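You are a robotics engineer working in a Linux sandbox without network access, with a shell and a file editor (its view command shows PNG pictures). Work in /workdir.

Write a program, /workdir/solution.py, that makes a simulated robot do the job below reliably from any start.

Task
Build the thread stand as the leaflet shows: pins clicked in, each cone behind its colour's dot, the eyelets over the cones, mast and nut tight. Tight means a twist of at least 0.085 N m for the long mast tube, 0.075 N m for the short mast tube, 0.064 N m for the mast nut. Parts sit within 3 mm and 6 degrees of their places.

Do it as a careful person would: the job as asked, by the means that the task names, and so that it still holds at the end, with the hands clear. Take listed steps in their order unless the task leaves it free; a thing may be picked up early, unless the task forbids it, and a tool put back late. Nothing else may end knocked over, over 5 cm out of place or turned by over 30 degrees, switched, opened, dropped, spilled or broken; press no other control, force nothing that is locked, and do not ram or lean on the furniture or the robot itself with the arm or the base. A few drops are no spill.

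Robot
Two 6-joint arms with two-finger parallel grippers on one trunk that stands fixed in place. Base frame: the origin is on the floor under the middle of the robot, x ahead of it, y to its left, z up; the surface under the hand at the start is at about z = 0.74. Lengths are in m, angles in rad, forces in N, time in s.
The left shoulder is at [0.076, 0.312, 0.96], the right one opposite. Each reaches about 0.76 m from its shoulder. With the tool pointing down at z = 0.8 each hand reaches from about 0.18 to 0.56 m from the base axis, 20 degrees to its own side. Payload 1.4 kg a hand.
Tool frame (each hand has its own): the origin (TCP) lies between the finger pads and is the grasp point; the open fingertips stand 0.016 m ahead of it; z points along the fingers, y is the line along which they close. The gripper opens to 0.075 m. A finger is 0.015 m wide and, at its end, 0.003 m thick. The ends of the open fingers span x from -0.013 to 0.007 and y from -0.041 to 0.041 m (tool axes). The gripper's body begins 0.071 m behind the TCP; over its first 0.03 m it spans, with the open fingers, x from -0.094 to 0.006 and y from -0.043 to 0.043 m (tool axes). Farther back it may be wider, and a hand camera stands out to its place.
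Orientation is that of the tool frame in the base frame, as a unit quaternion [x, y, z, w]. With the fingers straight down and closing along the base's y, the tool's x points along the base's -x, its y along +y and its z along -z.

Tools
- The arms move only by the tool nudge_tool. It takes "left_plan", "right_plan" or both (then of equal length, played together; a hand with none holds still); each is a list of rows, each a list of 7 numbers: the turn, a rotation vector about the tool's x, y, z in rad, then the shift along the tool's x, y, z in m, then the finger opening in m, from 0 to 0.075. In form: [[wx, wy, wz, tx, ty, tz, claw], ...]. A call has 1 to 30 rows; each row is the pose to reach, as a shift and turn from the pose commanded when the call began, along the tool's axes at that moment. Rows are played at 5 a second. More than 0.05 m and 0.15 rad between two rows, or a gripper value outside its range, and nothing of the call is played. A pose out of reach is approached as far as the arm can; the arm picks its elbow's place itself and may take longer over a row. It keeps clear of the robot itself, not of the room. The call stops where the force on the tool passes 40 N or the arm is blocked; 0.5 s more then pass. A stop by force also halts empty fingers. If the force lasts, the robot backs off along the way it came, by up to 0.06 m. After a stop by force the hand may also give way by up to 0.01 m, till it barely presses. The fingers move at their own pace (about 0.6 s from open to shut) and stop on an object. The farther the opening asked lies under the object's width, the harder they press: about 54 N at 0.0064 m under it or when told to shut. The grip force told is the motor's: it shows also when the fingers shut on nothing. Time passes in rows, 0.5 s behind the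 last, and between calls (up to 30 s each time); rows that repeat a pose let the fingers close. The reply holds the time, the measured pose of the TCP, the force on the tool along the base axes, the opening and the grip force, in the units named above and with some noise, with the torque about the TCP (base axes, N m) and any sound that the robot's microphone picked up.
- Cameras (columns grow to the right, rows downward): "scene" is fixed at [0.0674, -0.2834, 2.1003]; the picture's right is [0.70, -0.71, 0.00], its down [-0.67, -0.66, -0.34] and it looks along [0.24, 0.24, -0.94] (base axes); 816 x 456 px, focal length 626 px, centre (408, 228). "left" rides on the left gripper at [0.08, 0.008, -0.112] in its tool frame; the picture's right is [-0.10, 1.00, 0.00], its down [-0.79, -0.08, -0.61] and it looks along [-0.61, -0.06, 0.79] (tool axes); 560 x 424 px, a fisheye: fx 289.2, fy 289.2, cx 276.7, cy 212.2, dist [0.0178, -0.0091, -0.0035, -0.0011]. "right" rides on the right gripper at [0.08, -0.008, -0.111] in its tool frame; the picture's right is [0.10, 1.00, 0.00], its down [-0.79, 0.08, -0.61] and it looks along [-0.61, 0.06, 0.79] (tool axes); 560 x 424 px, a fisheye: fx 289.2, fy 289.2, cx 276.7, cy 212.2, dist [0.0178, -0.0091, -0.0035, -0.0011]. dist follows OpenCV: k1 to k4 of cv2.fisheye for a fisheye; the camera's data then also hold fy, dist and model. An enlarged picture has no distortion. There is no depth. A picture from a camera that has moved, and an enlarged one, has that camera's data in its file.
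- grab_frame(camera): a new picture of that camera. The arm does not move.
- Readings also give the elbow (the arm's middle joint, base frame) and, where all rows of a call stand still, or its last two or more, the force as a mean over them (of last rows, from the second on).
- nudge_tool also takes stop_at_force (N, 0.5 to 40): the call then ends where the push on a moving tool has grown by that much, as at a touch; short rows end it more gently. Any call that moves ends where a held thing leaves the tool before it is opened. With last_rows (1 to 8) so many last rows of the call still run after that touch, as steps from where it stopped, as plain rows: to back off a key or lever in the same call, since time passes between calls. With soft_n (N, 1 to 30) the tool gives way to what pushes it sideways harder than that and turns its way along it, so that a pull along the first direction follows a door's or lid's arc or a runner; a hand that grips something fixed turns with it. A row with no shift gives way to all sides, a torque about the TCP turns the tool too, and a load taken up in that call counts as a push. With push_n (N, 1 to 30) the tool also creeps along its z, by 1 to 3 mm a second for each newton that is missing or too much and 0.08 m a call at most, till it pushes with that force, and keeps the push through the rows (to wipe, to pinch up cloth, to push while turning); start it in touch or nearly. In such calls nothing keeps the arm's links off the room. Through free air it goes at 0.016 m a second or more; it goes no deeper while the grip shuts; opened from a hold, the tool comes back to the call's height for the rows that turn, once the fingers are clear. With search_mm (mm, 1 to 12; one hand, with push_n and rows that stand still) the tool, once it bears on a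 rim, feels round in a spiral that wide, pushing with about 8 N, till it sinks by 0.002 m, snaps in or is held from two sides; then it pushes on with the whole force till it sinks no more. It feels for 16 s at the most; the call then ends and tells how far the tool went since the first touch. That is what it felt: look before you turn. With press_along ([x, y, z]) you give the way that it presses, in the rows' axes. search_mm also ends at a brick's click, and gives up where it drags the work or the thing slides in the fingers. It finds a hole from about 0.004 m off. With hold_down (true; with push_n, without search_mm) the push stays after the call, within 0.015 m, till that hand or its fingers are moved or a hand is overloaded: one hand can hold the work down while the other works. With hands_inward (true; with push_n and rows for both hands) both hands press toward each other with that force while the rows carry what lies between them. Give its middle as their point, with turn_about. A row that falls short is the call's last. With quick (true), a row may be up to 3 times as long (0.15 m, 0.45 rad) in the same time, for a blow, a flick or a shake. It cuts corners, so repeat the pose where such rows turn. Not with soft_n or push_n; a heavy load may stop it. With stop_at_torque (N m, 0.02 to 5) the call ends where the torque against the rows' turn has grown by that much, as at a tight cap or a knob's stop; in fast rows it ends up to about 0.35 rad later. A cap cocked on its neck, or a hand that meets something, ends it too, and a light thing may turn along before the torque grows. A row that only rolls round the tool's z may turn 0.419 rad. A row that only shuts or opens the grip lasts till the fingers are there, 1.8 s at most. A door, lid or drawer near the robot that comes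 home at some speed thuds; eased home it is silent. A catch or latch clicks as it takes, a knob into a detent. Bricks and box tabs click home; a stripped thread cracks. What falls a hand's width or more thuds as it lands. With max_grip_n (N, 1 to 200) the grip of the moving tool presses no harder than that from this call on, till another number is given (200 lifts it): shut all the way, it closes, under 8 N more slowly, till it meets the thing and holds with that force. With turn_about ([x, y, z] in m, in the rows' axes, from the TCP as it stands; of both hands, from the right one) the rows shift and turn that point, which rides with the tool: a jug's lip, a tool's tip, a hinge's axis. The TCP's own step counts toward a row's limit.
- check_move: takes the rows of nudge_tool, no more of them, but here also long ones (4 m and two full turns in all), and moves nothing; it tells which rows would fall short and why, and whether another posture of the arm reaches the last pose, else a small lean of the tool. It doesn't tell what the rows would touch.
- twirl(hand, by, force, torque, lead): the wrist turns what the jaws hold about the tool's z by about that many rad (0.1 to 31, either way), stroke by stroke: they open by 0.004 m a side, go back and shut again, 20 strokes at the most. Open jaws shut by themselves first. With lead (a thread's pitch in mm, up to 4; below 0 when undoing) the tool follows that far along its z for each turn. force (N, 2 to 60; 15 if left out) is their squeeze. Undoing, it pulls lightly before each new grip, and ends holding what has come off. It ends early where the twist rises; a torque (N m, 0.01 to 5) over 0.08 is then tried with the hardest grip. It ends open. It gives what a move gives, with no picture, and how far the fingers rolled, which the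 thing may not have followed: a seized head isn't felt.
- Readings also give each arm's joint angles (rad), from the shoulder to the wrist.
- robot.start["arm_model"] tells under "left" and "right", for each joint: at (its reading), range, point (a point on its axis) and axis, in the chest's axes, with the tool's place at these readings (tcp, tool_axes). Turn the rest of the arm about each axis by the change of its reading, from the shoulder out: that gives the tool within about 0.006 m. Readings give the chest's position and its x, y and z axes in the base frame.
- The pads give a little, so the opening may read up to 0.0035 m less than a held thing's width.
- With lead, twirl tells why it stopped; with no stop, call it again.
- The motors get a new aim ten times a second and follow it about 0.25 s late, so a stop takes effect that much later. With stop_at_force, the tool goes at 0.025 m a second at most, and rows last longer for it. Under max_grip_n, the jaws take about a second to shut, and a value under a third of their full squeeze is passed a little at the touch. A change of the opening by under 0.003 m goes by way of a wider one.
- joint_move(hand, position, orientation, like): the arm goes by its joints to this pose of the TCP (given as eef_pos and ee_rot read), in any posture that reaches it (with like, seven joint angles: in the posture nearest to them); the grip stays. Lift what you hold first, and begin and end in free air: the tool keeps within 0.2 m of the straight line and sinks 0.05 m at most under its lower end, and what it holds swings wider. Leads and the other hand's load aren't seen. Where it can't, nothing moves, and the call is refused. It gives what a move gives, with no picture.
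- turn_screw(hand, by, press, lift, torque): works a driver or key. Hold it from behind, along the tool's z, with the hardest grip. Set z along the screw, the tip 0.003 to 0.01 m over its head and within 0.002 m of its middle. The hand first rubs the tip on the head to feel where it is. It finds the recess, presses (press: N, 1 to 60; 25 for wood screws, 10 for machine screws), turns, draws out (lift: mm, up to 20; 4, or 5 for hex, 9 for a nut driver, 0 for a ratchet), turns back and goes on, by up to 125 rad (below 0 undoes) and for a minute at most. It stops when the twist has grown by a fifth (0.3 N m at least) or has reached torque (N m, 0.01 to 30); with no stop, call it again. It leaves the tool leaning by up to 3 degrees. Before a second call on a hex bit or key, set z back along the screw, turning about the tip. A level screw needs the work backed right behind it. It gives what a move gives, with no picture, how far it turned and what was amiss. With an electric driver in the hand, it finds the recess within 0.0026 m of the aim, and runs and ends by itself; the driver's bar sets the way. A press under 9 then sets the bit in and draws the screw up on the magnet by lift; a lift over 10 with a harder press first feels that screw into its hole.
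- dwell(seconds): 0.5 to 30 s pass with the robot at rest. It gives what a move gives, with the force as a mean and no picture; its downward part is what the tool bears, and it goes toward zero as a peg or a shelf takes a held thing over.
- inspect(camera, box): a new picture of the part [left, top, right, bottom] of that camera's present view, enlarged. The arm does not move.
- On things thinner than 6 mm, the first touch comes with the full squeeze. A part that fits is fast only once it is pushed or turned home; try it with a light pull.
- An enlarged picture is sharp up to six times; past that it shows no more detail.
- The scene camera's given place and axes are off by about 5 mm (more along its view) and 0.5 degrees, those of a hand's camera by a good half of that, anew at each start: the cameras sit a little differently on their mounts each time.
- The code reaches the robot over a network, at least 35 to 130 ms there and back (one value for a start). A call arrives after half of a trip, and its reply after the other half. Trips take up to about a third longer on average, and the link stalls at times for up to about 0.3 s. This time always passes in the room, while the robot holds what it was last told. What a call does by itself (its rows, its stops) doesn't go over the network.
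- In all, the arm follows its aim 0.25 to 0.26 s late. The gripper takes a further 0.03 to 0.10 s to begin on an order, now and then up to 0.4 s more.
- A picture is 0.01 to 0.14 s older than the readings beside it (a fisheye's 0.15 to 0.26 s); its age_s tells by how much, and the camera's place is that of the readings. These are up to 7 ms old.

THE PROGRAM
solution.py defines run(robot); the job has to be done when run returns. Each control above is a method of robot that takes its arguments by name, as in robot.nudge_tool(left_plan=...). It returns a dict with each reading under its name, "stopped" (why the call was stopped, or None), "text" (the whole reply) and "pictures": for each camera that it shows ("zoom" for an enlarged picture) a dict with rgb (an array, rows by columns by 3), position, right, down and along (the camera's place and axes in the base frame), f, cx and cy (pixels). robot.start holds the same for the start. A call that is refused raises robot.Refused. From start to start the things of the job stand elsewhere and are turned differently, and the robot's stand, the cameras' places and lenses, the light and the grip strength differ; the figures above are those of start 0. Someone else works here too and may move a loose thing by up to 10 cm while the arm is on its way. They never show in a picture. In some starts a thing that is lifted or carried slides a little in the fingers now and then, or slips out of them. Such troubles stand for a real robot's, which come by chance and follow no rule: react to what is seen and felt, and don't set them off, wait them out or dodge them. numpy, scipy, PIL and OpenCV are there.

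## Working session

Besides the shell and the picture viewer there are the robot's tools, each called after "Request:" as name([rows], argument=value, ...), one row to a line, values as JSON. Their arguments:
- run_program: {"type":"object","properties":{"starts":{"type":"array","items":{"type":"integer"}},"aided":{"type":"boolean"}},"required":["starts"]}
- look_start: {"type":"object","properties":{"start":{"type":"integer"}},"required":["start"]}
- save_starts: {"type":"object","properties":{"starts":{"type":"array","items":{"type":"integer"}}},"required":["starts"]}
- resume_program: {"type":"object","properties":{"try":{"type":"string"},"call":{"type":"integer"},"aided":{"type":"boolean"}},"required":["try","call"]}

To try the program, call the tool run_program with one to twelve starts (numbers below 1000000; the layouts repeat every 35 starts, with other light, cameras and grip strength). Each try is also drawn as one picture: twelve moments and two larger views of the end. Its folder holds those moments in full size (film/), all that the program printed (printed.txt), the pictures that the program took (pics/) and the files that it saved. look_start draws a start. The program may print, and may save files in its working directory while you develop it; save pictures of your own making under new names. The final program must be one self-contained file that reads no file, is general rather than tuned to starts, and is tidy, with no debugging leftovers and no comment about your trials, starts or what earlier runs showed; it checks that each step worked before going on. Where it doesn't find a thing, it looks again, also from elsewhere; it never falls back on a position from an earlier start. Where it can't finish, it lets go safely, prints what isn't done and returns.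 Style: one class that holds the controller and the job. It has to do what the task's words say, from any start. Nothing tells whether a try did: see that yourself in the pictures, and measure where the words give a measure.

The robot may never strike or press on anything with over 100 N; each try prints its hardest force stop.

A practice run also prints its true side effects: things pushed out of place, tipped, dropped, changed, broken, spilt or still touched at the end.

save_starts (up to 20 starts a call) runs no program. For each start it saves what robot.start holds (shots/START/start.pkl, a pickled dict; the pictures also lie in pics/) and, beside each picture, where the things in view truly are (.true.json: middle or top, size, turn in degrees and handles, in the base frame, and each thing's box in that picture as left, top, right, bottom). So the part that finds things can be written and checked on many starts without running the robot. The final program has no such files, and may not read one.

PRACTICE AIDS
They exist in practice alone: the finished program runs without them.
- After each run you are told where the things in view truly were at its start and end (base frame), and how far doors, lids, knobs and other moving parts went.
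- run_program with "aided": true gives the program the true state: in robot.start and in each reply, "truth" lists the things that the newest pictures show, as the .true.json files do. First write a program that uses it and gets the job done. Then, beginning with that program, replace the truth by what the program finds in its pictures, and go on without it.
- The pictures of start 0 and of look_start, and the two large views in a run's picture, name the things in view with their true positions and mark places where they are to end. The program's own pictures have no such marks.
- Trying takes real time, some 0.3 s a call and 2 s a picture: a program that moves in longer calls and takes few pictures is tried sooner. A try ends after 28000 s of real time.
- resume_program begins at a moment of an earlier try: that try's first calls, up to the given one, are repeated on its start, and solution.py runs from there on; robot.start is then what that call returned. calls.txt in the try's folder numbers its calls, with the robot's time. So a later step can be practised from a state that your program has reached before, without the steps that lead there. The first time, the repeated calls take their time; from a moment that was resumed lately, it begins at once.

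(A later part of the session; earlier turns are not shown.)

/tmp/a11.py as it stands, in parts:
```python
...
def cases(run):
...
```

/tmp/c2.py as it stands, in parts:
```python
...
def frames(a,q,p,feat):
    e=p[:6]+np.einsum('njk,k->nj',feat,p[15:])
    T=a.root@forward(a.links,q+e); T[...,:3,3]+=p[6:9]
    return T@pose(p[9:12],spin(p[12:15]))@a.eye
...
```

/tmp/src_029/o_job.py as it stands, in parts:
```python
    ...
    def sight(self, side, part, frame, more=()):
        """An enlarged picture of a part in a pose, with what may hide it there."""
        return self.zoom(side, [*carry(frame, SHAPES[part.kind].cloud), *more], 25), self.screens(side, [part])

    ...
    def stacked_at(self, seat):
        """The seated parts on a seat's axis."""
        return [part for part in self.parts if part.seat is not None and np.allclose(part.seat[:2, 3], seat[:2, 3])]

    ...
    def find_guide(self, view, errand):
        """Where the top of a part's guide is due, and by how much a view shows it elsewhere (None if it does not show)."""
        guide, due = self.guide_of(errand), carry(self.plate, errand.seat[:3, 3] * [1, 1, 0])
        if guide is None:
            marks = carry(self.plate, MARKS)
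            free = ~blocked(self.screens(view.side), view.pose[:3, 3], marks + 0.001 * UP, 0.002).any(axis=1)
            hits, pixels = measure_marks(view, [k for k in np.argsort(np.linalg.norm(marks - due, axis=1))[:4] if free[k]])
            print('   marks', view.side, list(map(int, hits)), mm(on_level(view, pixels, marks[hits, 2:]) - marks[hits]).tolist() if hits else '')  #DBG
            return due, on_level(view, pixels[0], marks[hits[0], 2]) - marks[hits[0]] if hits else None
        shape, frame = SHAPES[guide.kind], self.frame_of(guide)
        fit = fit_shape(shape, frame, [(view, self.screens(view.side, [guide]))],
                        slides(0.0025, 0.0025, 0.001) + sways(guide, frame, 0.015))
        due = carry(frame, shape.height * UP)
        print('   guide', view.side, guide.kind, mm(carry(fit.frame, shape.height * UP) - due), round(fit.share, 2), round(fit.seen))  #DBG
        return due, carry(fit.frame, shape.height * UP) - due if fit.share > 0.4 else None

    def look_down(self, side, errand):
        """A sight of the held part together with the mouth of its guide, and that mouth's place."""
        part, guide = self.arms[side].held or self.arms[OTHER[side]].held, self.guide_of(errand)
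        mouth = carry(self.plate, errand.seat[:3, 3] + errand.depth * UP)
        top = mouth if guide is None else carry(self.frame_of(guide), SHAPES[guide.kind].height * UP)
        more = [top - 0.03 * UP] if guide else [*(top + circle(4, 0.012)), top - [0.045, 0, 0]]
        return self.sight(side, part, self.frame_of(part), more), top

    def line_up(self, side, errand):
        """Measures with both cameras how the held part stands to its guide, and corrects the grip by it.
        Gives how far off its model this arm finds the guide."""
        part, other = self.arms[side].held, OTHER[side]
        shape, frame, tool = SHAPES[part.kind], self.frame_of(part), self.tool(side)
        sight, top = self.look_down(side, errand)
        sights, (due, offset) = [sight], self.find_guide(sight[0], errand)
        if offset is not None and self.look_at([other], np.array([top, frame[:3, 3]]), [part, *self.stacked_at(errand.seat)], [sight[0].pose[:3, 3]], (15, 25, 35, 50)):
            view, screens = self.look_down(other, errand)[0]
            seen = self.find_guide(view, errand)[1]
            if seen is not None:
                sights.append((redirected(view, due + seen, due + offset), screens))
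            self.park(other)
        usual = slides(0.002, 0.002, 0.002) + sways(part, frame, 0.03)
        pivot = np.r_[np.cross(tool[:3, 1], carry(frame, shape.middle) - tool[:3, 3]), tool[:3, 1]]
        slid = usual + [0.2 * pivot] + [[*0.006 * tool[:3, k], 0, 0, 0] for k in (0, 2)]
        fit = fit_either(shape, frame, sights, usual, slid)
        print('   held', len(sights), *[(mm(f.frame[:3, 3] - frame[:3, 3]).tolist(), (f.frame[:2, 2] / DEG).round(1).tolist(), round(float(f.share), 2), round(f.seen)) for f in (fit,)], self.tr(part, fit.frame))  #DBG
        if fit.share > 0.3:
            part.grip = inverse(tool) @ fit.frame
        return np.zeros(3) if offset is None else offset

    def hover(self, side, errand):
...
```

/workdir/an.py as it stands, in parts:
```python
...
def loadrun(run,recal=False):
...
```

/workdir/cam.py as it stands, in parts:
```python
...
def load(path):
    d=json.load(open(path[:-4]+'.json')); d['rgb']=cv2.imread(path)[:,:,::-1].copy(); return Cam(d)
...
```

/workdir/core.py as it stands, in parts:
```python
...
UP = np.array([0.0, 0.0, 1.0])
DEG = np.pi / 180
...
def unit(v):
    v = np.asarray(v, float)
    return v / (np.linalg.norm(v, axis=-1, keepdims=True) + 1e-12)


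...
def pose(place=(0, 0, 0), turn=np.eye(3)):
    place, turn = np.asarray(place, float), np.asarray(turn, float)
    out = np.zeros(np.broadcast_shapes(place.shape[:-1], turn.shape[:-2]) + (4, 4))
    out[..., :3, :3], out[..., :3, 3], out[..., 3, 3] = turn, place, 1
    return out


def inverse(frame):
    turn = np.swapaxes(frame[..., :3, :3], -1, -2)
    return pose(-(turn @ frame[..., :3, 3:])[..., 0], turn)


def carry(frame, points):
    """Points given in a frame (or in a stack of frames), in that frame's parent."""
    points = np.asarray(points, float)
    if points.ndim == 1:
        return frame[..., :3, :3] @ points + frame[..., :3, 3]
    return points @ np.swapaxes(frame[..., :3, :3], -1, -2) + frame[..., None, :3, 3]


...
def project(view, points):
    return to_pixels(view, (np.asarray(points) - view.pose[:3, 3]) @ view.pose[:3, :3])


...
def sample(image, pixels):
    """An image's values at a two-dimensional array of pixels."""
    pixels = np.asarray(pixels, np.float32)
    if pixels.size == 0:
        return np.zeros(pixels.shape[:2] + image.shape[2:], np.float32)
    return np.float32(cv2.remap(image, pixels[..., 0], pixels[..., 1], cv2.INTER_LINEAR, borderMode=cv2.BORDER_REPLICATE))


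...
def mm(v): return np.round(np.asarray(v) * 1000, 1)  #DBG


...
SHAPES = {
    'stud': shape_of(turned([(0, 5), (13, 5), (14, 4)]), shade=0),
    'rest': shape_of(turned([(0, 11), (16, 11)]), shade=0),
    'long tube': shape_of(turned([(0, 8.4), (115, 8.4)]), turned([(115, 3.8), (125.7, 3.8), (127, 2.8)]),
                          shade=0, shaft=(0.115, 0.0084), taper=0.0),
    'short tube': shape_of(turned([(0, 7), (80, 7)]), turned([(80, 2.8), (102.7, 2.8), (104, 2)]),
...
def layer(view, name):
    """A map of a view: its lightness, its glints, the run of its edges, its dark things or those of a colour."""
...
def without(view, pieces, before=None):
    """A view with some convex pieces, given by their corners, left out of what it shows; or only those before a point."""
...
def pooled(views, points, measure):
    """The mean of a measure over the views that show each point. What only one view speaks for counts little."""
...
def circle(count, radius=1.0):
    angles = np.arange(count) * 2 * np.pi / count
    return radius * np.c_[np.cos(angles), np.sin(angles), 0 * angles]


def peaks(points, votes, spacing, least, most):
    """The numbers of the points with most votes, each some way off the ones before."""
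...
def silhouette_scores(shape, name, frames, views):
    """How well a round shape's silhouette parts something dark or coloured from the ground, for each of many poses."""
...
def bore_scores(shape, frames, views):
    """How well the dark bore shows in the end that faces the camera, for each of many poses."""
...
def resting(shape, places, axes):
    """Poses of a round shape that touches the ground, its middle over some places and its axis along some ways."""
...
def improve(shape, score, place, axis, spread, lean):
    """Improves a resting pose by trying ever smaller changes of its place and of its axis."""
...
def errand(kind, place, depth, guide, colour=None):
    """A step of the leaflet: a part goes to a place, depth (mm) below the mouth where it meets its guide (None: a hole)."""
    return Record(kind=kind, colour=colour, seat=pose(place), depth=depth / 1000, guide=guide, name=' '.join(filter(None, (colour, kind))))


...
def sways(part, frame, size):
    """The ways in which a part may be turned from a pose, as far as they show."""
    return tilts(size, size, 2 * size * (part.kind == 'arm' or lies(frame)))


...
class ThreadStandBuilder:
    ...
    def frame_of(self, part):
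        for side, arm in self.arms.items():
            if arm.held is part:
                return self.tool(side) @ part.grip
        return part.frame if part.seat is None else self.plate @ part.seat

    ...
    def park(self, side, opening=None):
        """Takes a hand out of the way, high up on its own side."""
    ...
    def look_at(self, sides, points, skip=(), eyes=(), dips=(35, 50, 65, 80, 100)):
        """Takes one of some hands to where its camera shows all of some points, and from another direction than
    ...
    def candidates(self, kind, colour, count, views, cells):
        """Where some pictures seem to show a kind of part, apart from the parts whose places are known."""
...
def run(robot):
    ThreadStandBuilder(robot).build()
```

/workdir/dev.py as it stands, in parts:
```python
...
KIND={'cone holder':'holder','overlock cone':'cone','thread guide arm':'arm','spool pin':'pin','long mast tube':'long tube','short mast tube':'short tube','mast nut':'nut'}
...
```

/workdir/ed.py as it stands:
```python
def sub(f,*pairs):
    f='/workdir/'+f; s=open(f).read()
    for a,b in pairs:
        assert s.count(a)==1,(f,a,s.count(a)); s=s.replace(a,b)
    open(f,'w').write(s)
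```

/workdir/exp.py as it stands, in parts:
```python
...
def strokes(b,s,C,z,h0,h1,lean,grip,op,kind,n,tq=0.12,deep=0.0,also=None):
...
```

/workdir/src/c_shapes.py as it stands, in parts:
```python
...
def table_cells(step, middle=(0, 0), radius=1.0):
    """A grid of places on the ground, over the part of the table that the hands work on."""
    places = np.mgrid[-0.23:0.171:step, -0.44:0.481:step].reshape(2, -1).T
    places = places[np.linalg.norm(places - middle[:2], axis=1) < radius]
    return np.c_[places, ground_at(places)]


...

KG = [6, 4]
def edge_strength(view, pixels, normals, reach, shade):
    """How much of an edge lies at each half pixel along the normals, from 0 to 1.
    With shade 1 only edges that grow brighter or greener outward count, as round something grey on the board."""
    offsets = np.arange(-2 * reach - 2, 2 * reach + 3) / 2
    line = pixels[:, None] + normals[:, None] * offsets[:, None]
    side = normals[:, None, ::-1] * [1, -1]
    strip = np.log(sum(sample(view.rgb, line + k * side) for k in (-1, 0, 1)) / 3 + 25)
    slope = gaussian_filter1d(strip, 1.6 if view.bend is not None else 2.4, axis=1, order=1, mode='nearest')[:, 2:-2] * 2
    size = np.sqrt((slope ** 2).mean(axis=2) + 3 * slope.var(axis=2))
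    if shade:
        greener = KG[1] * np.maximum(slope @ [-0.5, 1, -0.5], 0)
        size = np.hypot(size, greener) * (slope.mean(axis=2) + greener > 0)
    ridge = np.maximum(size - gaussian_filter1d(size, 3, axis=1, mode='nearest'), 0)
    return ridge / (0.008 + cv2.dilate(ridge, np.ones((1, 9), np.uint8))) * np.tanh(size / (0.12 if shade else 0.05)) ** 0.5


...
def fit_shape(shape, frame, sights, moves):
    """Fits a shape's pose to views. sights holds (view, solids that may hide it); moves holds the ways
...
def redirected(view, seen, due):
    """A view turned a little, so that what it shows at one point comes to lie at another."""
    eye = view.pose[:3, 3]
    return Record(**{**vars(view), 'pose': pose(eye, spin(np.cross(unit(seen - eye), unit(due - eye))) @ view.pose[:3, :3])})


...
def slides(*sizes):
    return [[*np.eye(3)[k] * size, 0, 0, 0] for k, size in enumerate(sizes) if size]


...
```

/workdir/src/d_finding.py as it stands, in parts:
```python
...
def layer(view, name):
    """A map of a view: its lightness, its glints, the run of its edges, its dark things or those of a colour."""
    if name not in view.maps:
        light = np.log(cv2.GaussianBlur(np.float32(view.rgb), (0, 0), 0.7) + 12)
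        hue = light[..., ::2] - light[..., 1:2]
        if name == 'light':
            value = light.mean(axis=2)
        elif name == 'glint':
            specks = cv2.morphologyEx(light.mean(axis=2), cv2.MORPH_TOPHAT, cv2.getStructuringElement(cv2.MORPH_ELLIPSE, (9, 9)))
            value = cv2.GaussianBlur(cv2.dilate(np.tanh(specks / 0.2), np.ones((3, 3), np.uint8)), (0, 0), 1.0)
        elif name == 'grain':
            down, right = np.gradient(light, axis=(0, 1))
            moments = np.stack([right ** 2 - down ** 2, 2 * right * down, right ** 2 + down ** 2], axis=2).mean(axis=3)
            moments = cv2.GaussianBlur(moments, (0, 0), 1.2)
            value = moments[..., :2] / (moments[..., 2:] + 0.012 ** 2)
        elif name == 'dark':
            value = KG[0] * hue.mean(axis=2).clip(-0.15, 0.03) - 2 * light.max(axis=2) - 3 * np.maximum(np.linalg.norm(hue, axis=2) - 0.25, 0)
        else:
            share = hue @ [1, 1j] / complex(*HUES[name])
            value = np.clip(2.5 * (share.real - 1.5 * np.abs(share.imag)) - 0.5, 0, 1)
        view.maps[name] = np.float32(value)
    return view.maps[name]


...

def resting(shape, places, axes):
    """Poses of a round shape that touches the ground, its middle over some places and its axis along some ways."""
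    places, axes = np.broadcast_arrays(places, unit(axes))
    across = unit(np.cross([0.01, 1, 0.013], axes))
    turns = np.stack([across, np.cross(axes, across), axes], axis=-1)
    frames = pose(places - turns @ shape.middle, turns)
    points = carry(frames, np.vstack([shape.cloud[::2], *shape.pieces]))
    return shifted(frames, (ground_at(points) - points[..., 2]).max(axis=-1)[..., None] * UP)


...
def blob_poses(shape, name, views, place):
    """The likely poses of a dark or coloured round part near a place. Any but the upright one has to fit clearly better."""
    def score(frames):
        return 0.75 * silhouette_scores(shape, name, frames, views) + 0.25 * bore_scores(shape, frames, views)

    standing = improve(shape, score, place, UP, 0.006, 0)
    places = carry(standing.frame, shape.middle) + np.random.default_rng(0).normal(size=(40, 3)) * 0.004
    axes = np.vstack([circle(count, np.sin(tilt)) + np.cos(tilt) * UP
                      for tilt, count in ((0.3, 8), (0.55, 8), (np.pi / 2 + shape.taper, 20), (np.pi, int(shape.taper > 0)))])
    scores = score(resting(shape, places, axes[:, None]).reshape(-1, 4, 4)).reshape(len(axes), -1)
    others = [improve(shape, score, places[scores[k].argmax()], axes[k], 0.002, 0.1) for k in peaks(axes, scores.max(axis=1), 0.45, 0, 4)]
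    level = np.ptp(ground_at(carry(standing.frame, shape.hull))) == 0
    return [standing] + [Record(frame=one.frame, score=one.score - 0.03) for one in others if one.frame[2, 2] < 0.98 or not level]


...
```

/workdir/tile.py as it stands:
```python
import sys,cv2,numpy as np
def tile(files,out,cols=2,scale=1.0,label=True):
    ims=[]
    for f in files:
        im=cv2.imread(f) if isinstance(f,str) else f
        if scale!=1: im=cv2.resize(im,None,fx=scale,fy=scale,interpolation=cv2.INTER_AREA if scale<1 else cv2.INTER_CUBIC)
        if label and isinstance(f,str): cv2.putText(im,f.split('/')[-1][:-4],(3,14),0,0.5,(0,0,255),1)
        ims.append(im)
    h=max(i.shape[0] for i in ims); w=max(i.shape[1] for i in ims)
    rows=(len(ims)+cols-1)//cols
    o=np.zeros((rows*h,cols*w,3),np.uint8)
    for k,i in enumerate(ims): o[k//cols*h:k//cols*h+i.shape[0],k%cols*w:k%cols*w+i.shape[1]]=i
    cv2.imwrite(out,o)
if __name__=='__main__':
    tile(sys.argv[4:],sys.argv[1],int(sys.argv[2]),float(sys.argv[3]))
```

View /tmp/o.png

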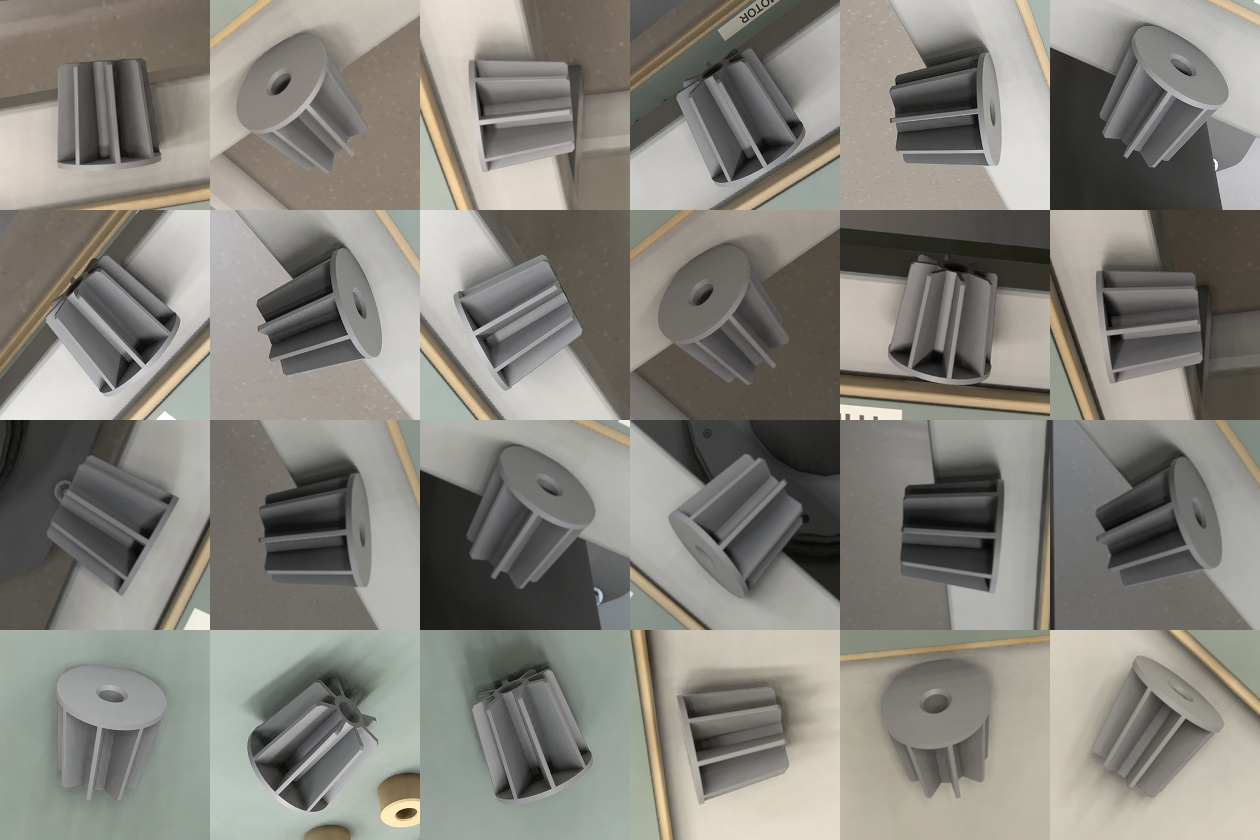

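```bash
cd /workdir; cat > /tmp/g1.py <<'E'
from an import *
import core,sys,time
def ring(count,r,z,way,*faces):
    out=circle(count); way=np.array(way,float)
    def loc(v): return v[0]*out+v[1]*np.cross(UP,out)+v[2]*UP
    return np.stack([out*r/1000+z/1000*UP,loc(way)/1000]+[loc(f) for f in faces],axis=1)
SIDE,TOP,FOOT=(1,0,0.25),(0,0,1),(0,0,-1)
S=np.vstack([ring(12,17.5-0.12*z,z,(-1.2,0,10),SIDE,SIDE) for z in (8,18,28)]+[ring(20,19,1,(0,12,0),SIDE,FOOT),ring(8,4.8,0,(0,6,0),FOOT,FOOT),ring(8,5,34,(0,6,0),TOP,TOP),ring(12,11,34,(6,0,0),TOP,TOP)])
def grain_scores(frames,views,shape=SHAPES['holder']):
    def measure(view,rows):
        F=frames[rows]; eye=carry(inverse(F),view.pose[:3,3])
        facing=np.einsum('nsd,sfd->nsf',unit(eye[:,None]-S[:,0]),S[:,2:]).max(axis=2)
        px=project(view,carry(F,S[:,0])); run=(project(view,carry(F,S[:,0]+0.2*S[:,1]))-px)@[1,1j]
        w=np.abs(run)*np.clip(facing/0.25,0,1); free=sample(view.free,px)
        val=-(sample(layer(view,'grain'),px)@[1,1j]*np.conj(run/(np.abs(run)+1e-9))**2).real
        return (val*w*free).sum(axis=1)/((w*free).sum(axis=1)+1e-9),(w*free).sum(axis=1)/w.sum(axis=1)
    return pooled(views,carry(frames,shape.middle),measure)
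def poses(shape,score,place):
    standing=improve(shape,score,place,UP,0.006,0)
    places=carry(standing.frame,shape.middle)+np.random.default_rng(0).normal(size=(40,3))*0.005
    axes=np.vstack([circle(count,np.sin(tilt))+np.cos(tilt)*UP for tilt,count in ((0.3,8),(0.55,8),(np.pi/2+shape.taper,20),(np.pi,1))])
    scores=score(resting(shape,places,axes[:,None]).reshape(-1,4,4)).reshape(len(axes),-1)
    return [standing]+[improve(shape,score,places[scores[k].argmax()],axes[k],0.002,0.1) for k in peaks(axes,scores.max(axis=1),0.45,0,4)]
if __name__=='__main__':
  C=pickle.load(open('/tmp/cases.pkl','rb')); sh=SHAPES['holder']
  for c in C[int(sys.argv[1])::2]:
    if c.t and c.t['name']=='cone holder' and c.t['tilt']<25 and c.n%3: continue
    mid=(c.T if c.t else c.c)+[0.003,0.003,0]; s='%s:%d %s'%(c.run[-3:],c.n,c.t and (c.t['name'][5],int(c.t['tilt']),int(c.t['yaw'])))
    views=c.views if c.t else [without(v,c.known,mid) for v in c.views]
    g=lambda F:grain_scores(F,views); si=lambda F:silhouette_scores(sh,'dark',F,views); bo=lambda F:bore_scores(sh,F,views)
    for score in (lambda F:g(F),lambda F:0.7*g(F)+0.3*si(F)+0.15*bo(F)):
        P=sorted(poses(sh,score,mid),key=lambda p:-p.score); f=P[0]; F=f.frame
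        s+=' | %.2f (%.2f) g%.2f s%.2f b%.2f t%3d h%4d e%2.0f'%(f.score,max([x.score for x in P if x.frame[:3,2]@F[:3,2]<0.9],default=0),g(F[None])[0],si(F[None])[0],bo(F[None])[0],np.arccos(F[2,2])/DEG,np.arctan2(F[1,2],F[0,2])/DEG,1000*np.linalg.norm((carry(F,sh.middle)-mid+[0.003,0.003,0])[:2]))
    print(s)
E
cp /tmp/g1.py g1.py; (python g1.py 0 > /tmp/k0.txt &  python g1.py 1 > /tmp/k1.txt; wait); cat /tmp/k0.txt /tmp/k1.txt | sort -k2,3
```

```text
316:90 ('h', 0, -150) | 0.46 (0.21) g0.46 s0.66 b0.68 t  2 h -12 e 0 | 0.62 (0.32) g0.46 s0.66 b0.69 t  2 h -22 e 0
337:726 ('h', 0, -52) | 0.48 (0.20) g0.48 s0.64 b0.08 t  0 h   0 e 1 | 0.54 (0.32) g0.48 s0.64 b0.10 t  0 h   0 e 1
348:96 ('h', 19, 41) | 0.52 (0.27) g0.52 s0.60 b0.85 t 14 h-167 e 1 | 0.68 (0.35) g0.52 s0.62 b0.85 t 14 h-170 e 0
348:87 ('h', 20, -162) | 0.56 (0.24) g0.56 s0.71 b0.62 t 17 h  92 e 2 | 0.70 (0.41) g0.56 s0.72 b0.61 t 18 h  89 e 2
348:78 ('h', 21, 81) | 0.49 (0.22) g0.49 s0.68 b0.59 t 18 h  87 e 1 | 0.65 (0.38) g0.49 s0.70 b0.62 t 18 h  92 e 1
344:100 ('h', 26, -20) | 0.54 (0.26) g0.54 s0.72 b0.86 t 24 h-176 e 1 | 0.73 (0.30) g0.54 s0.72 b0.86 t 24 h-176 e 1
337:675 ('h', 29, -24) | 0.60 (0.49) g0.60 s0.26 b0.00 t 36 h  91 e 7 | 0.55 (0.43) g0.56 s0.54 b-0.02 t 29 h  84 e 5
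323:651 ('h', 32, -119) | 0.47 (0.24) g0.47 s0.65 b0.63 t 29 h 139 e 2 | 0.62 (0.37) g0.47 s0.65 b0.65 t 30 h 139 e 2
323:93 ('h', 33, -119) | 0.49 (0.28) g0.49 s0.65 b0.58 t 30 h 142 e 3 | 0.63 (0.42) g0.48 s0.64 b0.67 t 31 h 141 e 3
251:101 ('h', 97, -65) | 0.59 (0.33) g0.59 s0.39 b-0.37 t 99 h 170 e 5 | 0.56 (0.37) g0.59 s0.40 b0.19 t104 h 173 e 3
251:722 ('h', 97, -65) | 0.64 (0.46) g0.64 s0.37 b0.10 t 97 h 177 e 2 | 0.58 (0.36) g0.63 s0.38 b0.17 t 98 h 177 e 2
251:770 ('h', 97, -65) | 0.65 (0.42) g0.65 s0.30 b-0.30 t102 h 174 e 3 | 0.58 (0.33) g0.62 s0.37 b0.22 t104 h 176 e 2
251:803 ('h', 97, -65) | 0.61 (0.42) g0.61 s0.46 b-0.04 t 98 h 176 e 2 | 0.56 (0.40) g0.58 s0.52 b-0.01 t 99 h 173 e 2
321:198 ('h', 97, -65) | 0.55 (0.27) g0.55 s0.20 b0.19 t104 h 168 e 5 | 0.48 (0.26) g0.54 s0.23 b0.21 t106 h 172 e 3
321:230 ('h', 97, -65) | 0.63 (0.45) g0.63 s0.20 b-0.00 t 97 h 174 e 1 | 0.52 (0.31) g0.62 s0.28 b0.02 t 97 h 176 e 1
321:278 ('h', 97, -65) | 0.60 (0.46) g0.60 s0.43 b-0.06 t 97 h 171 e 2 | 0.54 (0.36) g0.60 s0.44 b-0.03 t 96 h 170 e 1
322:675 ('h', 97, 171) | 0.51 (0.34) g0.51 s0.58 b0.12 t102 h  89 e 3 | 0.55 (0.34) g0.47 s0.64 b0.20 t 94 h  93 e 1
322:732 ('h', 97, 171) | 0.54 (0.30) g0.54 s0.51 b0.03 t100 h  91 e 2 | 0.56 (0.37) g0.52 s0.55 b0.22 t 95 h  97 e 2
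322:780 ('h', 97, 171) | 0.54 (0.31) g0.54 s0.52 b0.13 t101 h  92 e 2 | 0.58 (0.36) g0.53 s0.57 b0.25 t102 h  94 e 1
322:819 ('h', 97, 171) | 0.52 (0.30) g0.52 s0.56 b0.14 t102 h  92 e 2 | 0.59 (0.36) g0.51 s0.57 b0.40 t102 h  92 e 1
322:866 ('h', 97, 171) | 0.31 (0.21) g0.31 s0.30 b-0.23 t 96 h -91 e11 | 0.57 (0.40) g0.48 s0.59 b0.35 t 93 h  93 e 1
332:99 ('h', 97, 0) | 0.38 (0.30) g0.38 s0.34 b-0.12 t 91 h  93 e 7 | 0.59 (0.40) g0.52 s0.62 b0.23 t 99 h  95 e 1
247:104 ('n', 0, -90) | 0.25 (0.22) g0.25 s0.34 b-0.30 t 29 h-148 e 7 | 0.30 (0.26) g0.28 s0.34 b-0.01 t 36 h 166 e13
252:134 ('n', 0, -90) | 0.30 (0.28) g0.30 s0.36 b-0.39 t 27 h 167 e 9 | 0.28 (0.27) g0.18 s0.39 b0.21 t102 h-106 e 6
255:102 ('n', 0, -90) | 0.29 (0.23) g0.29 s0.31 b-0.21 t 28 h-139 e 6 | 0.24 (0.24) g0.20 s0.33 b0.04 t 14 h -56 e 2
316:121 ('n', 0, -90) | 0.20 (0.20) g0.20 s0.35 b-0.48 t 24 h-163 e 5 | 0.24 (0.21) g0.14 s0.38 b0.22 t103 h -21 e 8
321:85 ('n', 0, -27) | 0.17 (0.15) g0.17 s0.11 b-0.11 t 98 h  -8 e 9 | 0.22 (0.20) g0.16 s0.17 b0.35 t100 h -22 e13
321:94 ('n', 0, -27) | 0.22 (0.20) g0.22 s0.29 b-0.24 t 10 h-150 e 4 | 0.23 (0.22) g0.17 s0.32 b0.10 t101 h -71 e 6
323:102 ('n', 0, -6) | 0.27 (0.26) g0.27 s0.26 b-0.43 t 99 h -57 e 6 | 0.25 (0.25) g0.14 s0.38 b0.30 t 98 h -98 e 9
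316:1044 ('n', 90, 123) | 0.24 (0.17) g0.24 s0.22 b0.01 t105 h  32 e16 | 0.26 (0.18) g0.21 s0.22 b0.32 t100 h  26 e15
316:1543 ('n', 90, 91) | 0.28 (0.27) g0.28 s0.25 b-0.26 t 19 h-120 e 5 | 0.28 (0.27) g0.21 s0.31 b0.27 t 95 h  91 e 3
316:1570 ('n', 90, 91) | 0.26 (0.23) g0.26 s0.25 b-0.18 t 20 h-124 e 5 | 0.28 (0.26) g0.23 s0.32 b0.15 t  6 h -32 e 4
316:1597 ('n', 90, 91) | 0.28 (0.26) g0.28 s0.26 b-0.20 t 19 h-123 e 4 | 0.29 (0.26) g0.24 s0.31 b0.18 t  5 h -17 e 3
252:190 None | 0.15 (0.12) g0.15 s-0.21 b-0.43 t 51 h -94 e 3 | 0.09 (0.09) g0.14 s-0.17 b0.29 t 47 h -92 e 4
252:200 None | 0.14 (0.13) g0.14 s-0.09 b-0.11 t 34 h  89 e22 | 0.09 (0.08) g0.11 s-0.08 b0.22 t 31 h -43 e12
252:210 None | 0.14 (0.11) g0.14 s-0.08 b-0.50 t 42 h  93 e22 | 0.09 (0.09) g0.11 s0.07 b-0.02 t107 h 106 e14
252:220 None | 0.14 (0.14) g0.14 s-0.15 b-0.15 t 45 h -85 e 9 | 0.09 (0.07) g0.14 s-0.01 b-0.02 t 98 h  83 e 8
252:230 None | 0.13 (0.10) g0.13 s-0.14 b-0.21 t 54 h -91 e 6 | 0.06 (0.05) g0.08 s0.01 b-0.02 t 46 h  97 e15
252:240 None | 0.22 (0.17) g0.22 s-0.24 b-0.03 t 94 h   0 e13 | 0.11 (0.10) g0.12 s0.10 b-0.02 t 98 h -59 e 3
267:101 None | 0.44 (0.39) g0.44 s0.36 b-0.00 t 91 h 115 e 8 | 0.52 (0.40) g0.33 s0.56 b0.81 t 27 h  98 e 6
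267:122 None | 0.19 (0.18) g0.19 s-0.22 b-0.05 t102 h -71 e 9 | 0.27 (0.21) g0.27 s0.28 b0.00 t114 h-112 e30
267:131 None | 0.22 (0.13) g0.22 s-0.05 b-0.01 t 90 h  -8 e18 | 0.15 (0.13) g0.21 s0.01 b0.00 t 91 h  -8 e19
267:147 None | 0.19 (0.18) g0.19 s0.07 b-0.01 t110 h-138 e 9 | 0.16 (0.12) g0.19 s0.08 b-0.01 t111 h-138 e 9
267:165 None | 0.09 (0.09) g0.09 s-0.01 b0.01 t104 h 135 e26 | 0.10 (0.10) g0.11 s0.09 b-0.00 t 43 h  91 e14
267:175 None | 0.24 (0.19) g0.24 s-0.18 b-0.09 t103 h  10 e 6 | 0.18 (0.18) g0.21 s0.11 b-0.01 t106 h -37 e25
267:184 None | 0.22 (0.14) g0.22 s-0.02 b-0.03 t107 h   8 e18 | 0.15 (0.09) g0.22 s-0.01 b-0.03 t106 h  10 e18
267:194 None | 0.32 (0.30) g0.32 s-0.18 b-0.02 t 98 h   4 e17 | 0.30 (0.21) g0.30 s0.31 b-0.00 t 86 h-104 e23
267:205 None | 0.42 (0.35) g0.42 s-0.02 b0.12 t169 h -44 e16 | 0.34 (0.32) g0.37 s0.24 b0.09 t173 h  73 e15
267:220 None | 0.23 (0.18) g0.23 s0.02 b-0.01 t 97 h 174 e13 | 0.21 (0.18) g0.17 s0.26 b0.07 t 95 h -87 e 6
267:235 None | 0.26 (0.17) g0.26 s-0.10 b-0.03 t109 h  10 e22 | 0.12 (0.06) g0.19 s-0.04 b-0.01 t106 h   6 e23
322:684 None | 0.26 (0.18) g0.26 s0.12 b-0.10 t 96 h -78 e19 | 0.21 (0.14) g0.25 s0.12 b-0.01 t 87 h -92 e19
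322:81 None | 0.38 (0.30) g0.38 s-0.25 b-0.14 t103 h 178 e14 | 0.28 (0.20) g0.36 s0.11 b-0.03 t 99 h 178 e16
337:122 None | 0.11 (0.09) g0.11 s-0.15 b-0.02 t 98 h -87 e22 | 0.07 (0.06) g0.08 s0.05 b-0.03 t100 h -94 e15
337:137 None | 0.08 (0.07) g0.08 s0.09 b-0.02 t 37 h  13 e33 | 0.05 (0.04) g0.08 s-0.00 b-0.01 t 93 h 165 e 4
337:147 None | 0.18 (0.17) g0.18 s-0.05 b-0.12 t 95 h  75 e 7 | 0.09 (0.09) g0.14 s-0.01 b-0.03 t 92 h -90 e20
337:156 None | 0.19 (0.13) g0.19 s0.15 b-0.07 t 33 h-141 e12 | 0.16 (0.13) g0.18 s0.15 b-0.06 t 33 h-139 e 8
```

```bash
cd /workdir; cat > /tmp/e3.py <<'E'
from ed import sub
sub('src/d_finding.py',
("KG[0] * hue","6 * hue"),
('''def resting(shape, places, axes):''','''def strokes(count, radius, height, way, *faces):
    """A ring of short lines (mm): each one's middle, its run and the two faces that show it, given outward, onward and upward."""
    axes = np.stack([circle(count), np.cross(UP, circle(count)), np.tile(UP, (count, 1))], axis=1)
    return np.array([np.divide([radius, 0, height], 1000), np.divide(way, 1000), *faces]) @ axes


FLANK = (1, 0, 0.25)
FINS = np.vstack([*(strokes(12, 17.5 - 0.12 * height, height, (-1.2, 0, 10), FLANK, FLANK) for height in (8, 18, 28)),
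                  strokes(20, 19, 1, (0, 12, 0), FLANK, -UP), strokes(8, 4.8, 0, (0, 6, 0), -UP, -UP),
                  strokes(8, 5, 34, (0, 6, 0), UP, UP), strokes(12, 11, 34, (6, 0, 0), UP, UP)])


def fin_scores(shape, frames, views):
    """How well the edges in pictures run as a holder's fins and rims do, whatever lies behind it, for each of many poses."""
    def measure(view, rows):
        sights = unit(carry(inverse(frames[rows]), view.pose[:3, 3])[:, None] - FINS[:, 0])
        facing = np.einsum('nsd,sfd->nsf', sights, FINS[:, 2:]).max(axis=2)
        pixels = project(view, carry(frames[rows], FINS[:, 0]))
        run = (project(view, carry(frames[rows], FINS[:, 0] + 0.2 * FINS[:, 1])) - pixels) @ [1, 1j]
        lengths = np.abs(run) * np.clip(4 * facing, 0, 1)
        weights, value = lengths * sample(view.free, pixels), -(sample(layer(view, 'grain'), pixels) @ [1, 1j] * np.exp(-2j * np.angle(run))).real
        return (value * weights).sum(axis=1) / (weights.sum(axis=1) + 1e-9), weights.sum(axis=1) / lengths.sum(axis=1)
    return pooled(views, carry(frames, shape.middle), measure)


def blob_scores(shape, name, views, frames):
    """How well a dark or coloured round part shows, for each of many poses."""
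    silhouette, bore = silhouette_scores(shape, name, frames, views), bore_scores(shape, frames, views)
    if hasattr(shape, 'finned'):
        return 0.7 * fin_scores(shape, frames, views) + 0.3 * silhouette + 0.15 * bore
    return 0.75 * silhouette + 0.25 * bore


def resting(shape, places, axes):'''),
('''    def score(frames):
        return 0.75 * silhouette_scores(shape, name, frames, views) + 0.25 * bore_scores(shape, frames, views)

    standing''','''    score = functools.partial(blob_scores, shape, name, views)
    standing'''),
("normal(size=(40, 3)) * 0.004","normal(size=(40, 3)) * (0.002 + 0.08 * shape.height)"),
("axes[k], 0.002, 0.1) for k","axes[k], 0.001 + 0.04 * shape.height, 0.1) for k"),
("(np.pi, int(shape.taper > 0))","(np.pi, 1)"))
sub('src/c_shapes.py',("KG = [6, 4]\n",""),("KG[1] * np","4 * np"))
sub('src/o_job.py',
('''        shape, frame = SHAPES[guide.kind], self.frame_of(guide)
        fit = fit_shape(shape, frame, [(view, self.screens(view.side, [guide]))],
                        slides(0.0025, 0.0025, 0.001) + sways(guide, frame, 0.015))
        due = carry(frame, shape.height * UP)
        print('   guide', view.side, guide.kind, mm(carry(fit.frame, shape.height * UP) - due), round(fit.share, 2), round(fit.seen))  #DBG
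        return due, carry(fit.frame, shape.height * UP) - due if fit.share > 0.4 else None
''','''        shape, frame = SHAPES[guide.kind], self.frame_of(guide)
        fit = fit_shape(shape, frame, [(view, self.screens(view.side, [guide]))],
                        slides(0.0025, 0.0025, 0.001) + sways(guide, frame, 0.015))
        due = carry(frame, shape.height * UP)
        print('   guide', view.side, guide.kind, mm(carry(fit.frame, shape.height * UP) - due), round(fit.share, 2), round(fit.seen))  #DBG
        return due, carry(fit.frame, shape.height * UP) - due if fit.share > 0.33 else None
'''),
('''        sight, top = self.look_down(side, errand)
        sights, (due, offset) = [sight], self.find_guide(sight[0], errand)
        if offset is not None and self.look_at([other], np.array([top, frame[:3, 3]]), [part, *self.stacked_at(errand.seat)], [sight[0].pose[:3, 3]], (15, 25, 35, 50)):
            view, screens = self.look_down(other, errand)[0]
            seen = self.find_guide(view, errand)[1]
            if seen is not None:
                sights.append((redirected(view, due + seen, due + offset), screens))
            self.park(other)
''','''        own, top = self.look_down(side, errand)
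        due, offset = self.find_guide(own[0], errand)
        sights, offset = ([], np.zeros(3)) if offset is None else ([own], offset)
        eyes, points = [view.pose[:3, 3] for view, _ in sights], np.array([top, frame[:3, 3] - 0.005 * UP])
        while len(sights) < 2 and len(eyes) < 3 and self.look_at([other], points, [part, *self.stacked_at(errand.seat)], eyes, (15, 25, 35, 50)):
            view, screens = self.look_down(other, errand)[0]
            eyes.append(view.pose[:3, 3])
            seen = self.find_guide(view, errand)[1]
            if seen is not None:
                sights.append((redirected(view, due + seen, due + offset), screens))
        self.park(other)
        if len(sights) < 2 and not any(sight is own for sight in sights):
            sights.append(own)
'''),
("        return np.zeros(3) if offset is None else offset\n","        return offset\n"))
E
python /tmp/e3.py; ./build.sh; cat > /tmp/a14.py <<'E'
from an import *
import glob,sys,time
# survey-level candidates of holders and nuts against the truth
for run in sys.argv[1:]:
    b,V,L=loadrun(run)
    lt=[t for t in b.robot.start['truth'] if t['name']=='long mast tube']; O=np.array([lt[0]['centre'][0]-0.045,lt[0]['centre'][1]+0.18,0.769])
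    k=next(k for k,v in enumerate(V) if not v.whole); views=[v for v in V[:k-1]]; T=max([v.truth for v in views],key=len)
    for p in b.parts[1:5]: p.frame=[q for q in V[k+7].state['parts'] if q.colour==p.colour][0].frame
    t0=time.time(); s=run[-3:]
    found=b.candidates('holder',None,7,views,table_cells(0.005)); done=[]
    for one in found:
        m=carry(one.frame,SHAPES['holder'].middle)
        if any(np.linalg.norm(m-d)<0.028 for d in done): continue
        done.append(m); t=min([t for t in T if t['name'] in KIND],key=lambda t:np.linalg.norm(np.array(t['centre'])-O-m)); d=np.linalg.norm((np.array(t['centre'])-O-m)[:2])
        s+=' | %.2f t%d %s'%(one.score,np.arccos(min(1,one.frame[2,2]))/DEG,('T%d e%d'%(t['tilt'],d*1000)) if d<0.02 and t['name']=='cone holder' else 'FALSE '+(t['name'][:6] if d<0.03 else ''))
    print(s,'%.0fs'%(time.time()-t0),flush=True)
E
(python /tmp/a14.py 029_start{316,321,322,323} 027_start{251,252} > /tmp/k0.txt &  python /tmp/a14.py 029_start{332,337,344,348} 027_start{267,255} > /tmp/k1.txt; wait); cat /tmp/k0.txt /tmp/k1.txt
```

```text
316 | 0.75 t0 T0 e1 | 0.64 t7 T0 e1 | 0.62 t12 T20 e1 | 0.56 t21 T21 e2 | 0.23 t88 FALSE mast n | 0.22 t100 FALSE  | 0.21 t97 FALSE  | 0.07 t35 FALSE  32s
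321 | 0.73 t0 T0 e1 | 0.70 t0 T0 e1 | 0.70 t17 T19 e2 | 0.62 t102 T97 e1 | 0.18 t0 FALSE mast n | 0.15 t84 FALSE  32s
322 | 0.81 t0 T0 e1 | 0.73 t0 T0 e1 | 0.65 t0 T0 e1 | 0.60 t99 T97 e2 | 0.29 t113 FALSE overlo | 0.25 t104 FALSE  | 0.22 t100 FALSE mast n 28s
323 | 0.75 t0 T0 e0 | 0.68 t0 T0 e0 | 0.66 t4 T0 e0 | 0.65 t29 T33 e2 | 0.25 t97 FALSE  | 0.23 t111 FALSE overlo | 0.19 t103 FALSE mast n 27s
251 | 0.77 t0 T0 e1 | 0.74 t16 T19 e1 | 0.73 t0 T0 e0 | 0.67 t101 T97 e0 | 0.22 t0 FALSE mast n | 0.13 t107 FALSE  30s
252 | 0.72 t0 T0 e2 | 0.63 t0 T0 e2 | 0.61 t100 T97 e2 | 0.59 t0 T0 e1 | 0.19 t96 FALSE mast n | 0.19 t108 FALSE overlo 32s
332 | 0.77 t0 T0 e0 | 0.74 t0 T0 e1 | 0.68 t101 T97 e1 | 0.42 t102 T0 e3 | 0.26 t111 FALSE mast n | 0.20 t117 FALSE overlo 29s
337 | 0.60 t18 T20 e0 | 0.59 t0 T0 e1 | 0.53 t25 T30 e1 | 0.33 t103 T0 e5 | 0.30 t99 FALSE overlo | 0.29 t45 FALSE  | 0.21 t100 FALSE mast n 25s
344 | 0.67 t19 T26 e0 | 0.63 t22 T21 e1 | 0.63 t16 T19 e0 | 0.62 t0 T0 e0 | 0.23 t102 FALSE overlo | 0.22 t104 FALSE mast n 31s
348 | 0.75 t17 T20 e1 | 0.73 t18 T21 e0 | 0.68 t14 T19 e0 | 0.64 t0 T0 e0 | 0.28 t108 FALSE overlo | 0.20 t95 FALSE mast n 32s
267 | 0.68 t0 T0 e0 | 0.62 t18 T20 e0 | 0.55 t27 T30 e0 | 0.36 t104 T0 e2 | 0.21 t99 FALSE overlo | 0.18 t98 FALSE  | 0.16 t0 FALSE mast n 26s
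255 | 0.73 t0 T0 e1 | 0.64 t0 T0 e0 | 0.62 t0 T0 e1 | 0.53 t0 T19 e5 | 0.26 t89 FALSE overlo | 0.25 t82 FALSE  | 0.17 t0 FALSE mast n 27s
```

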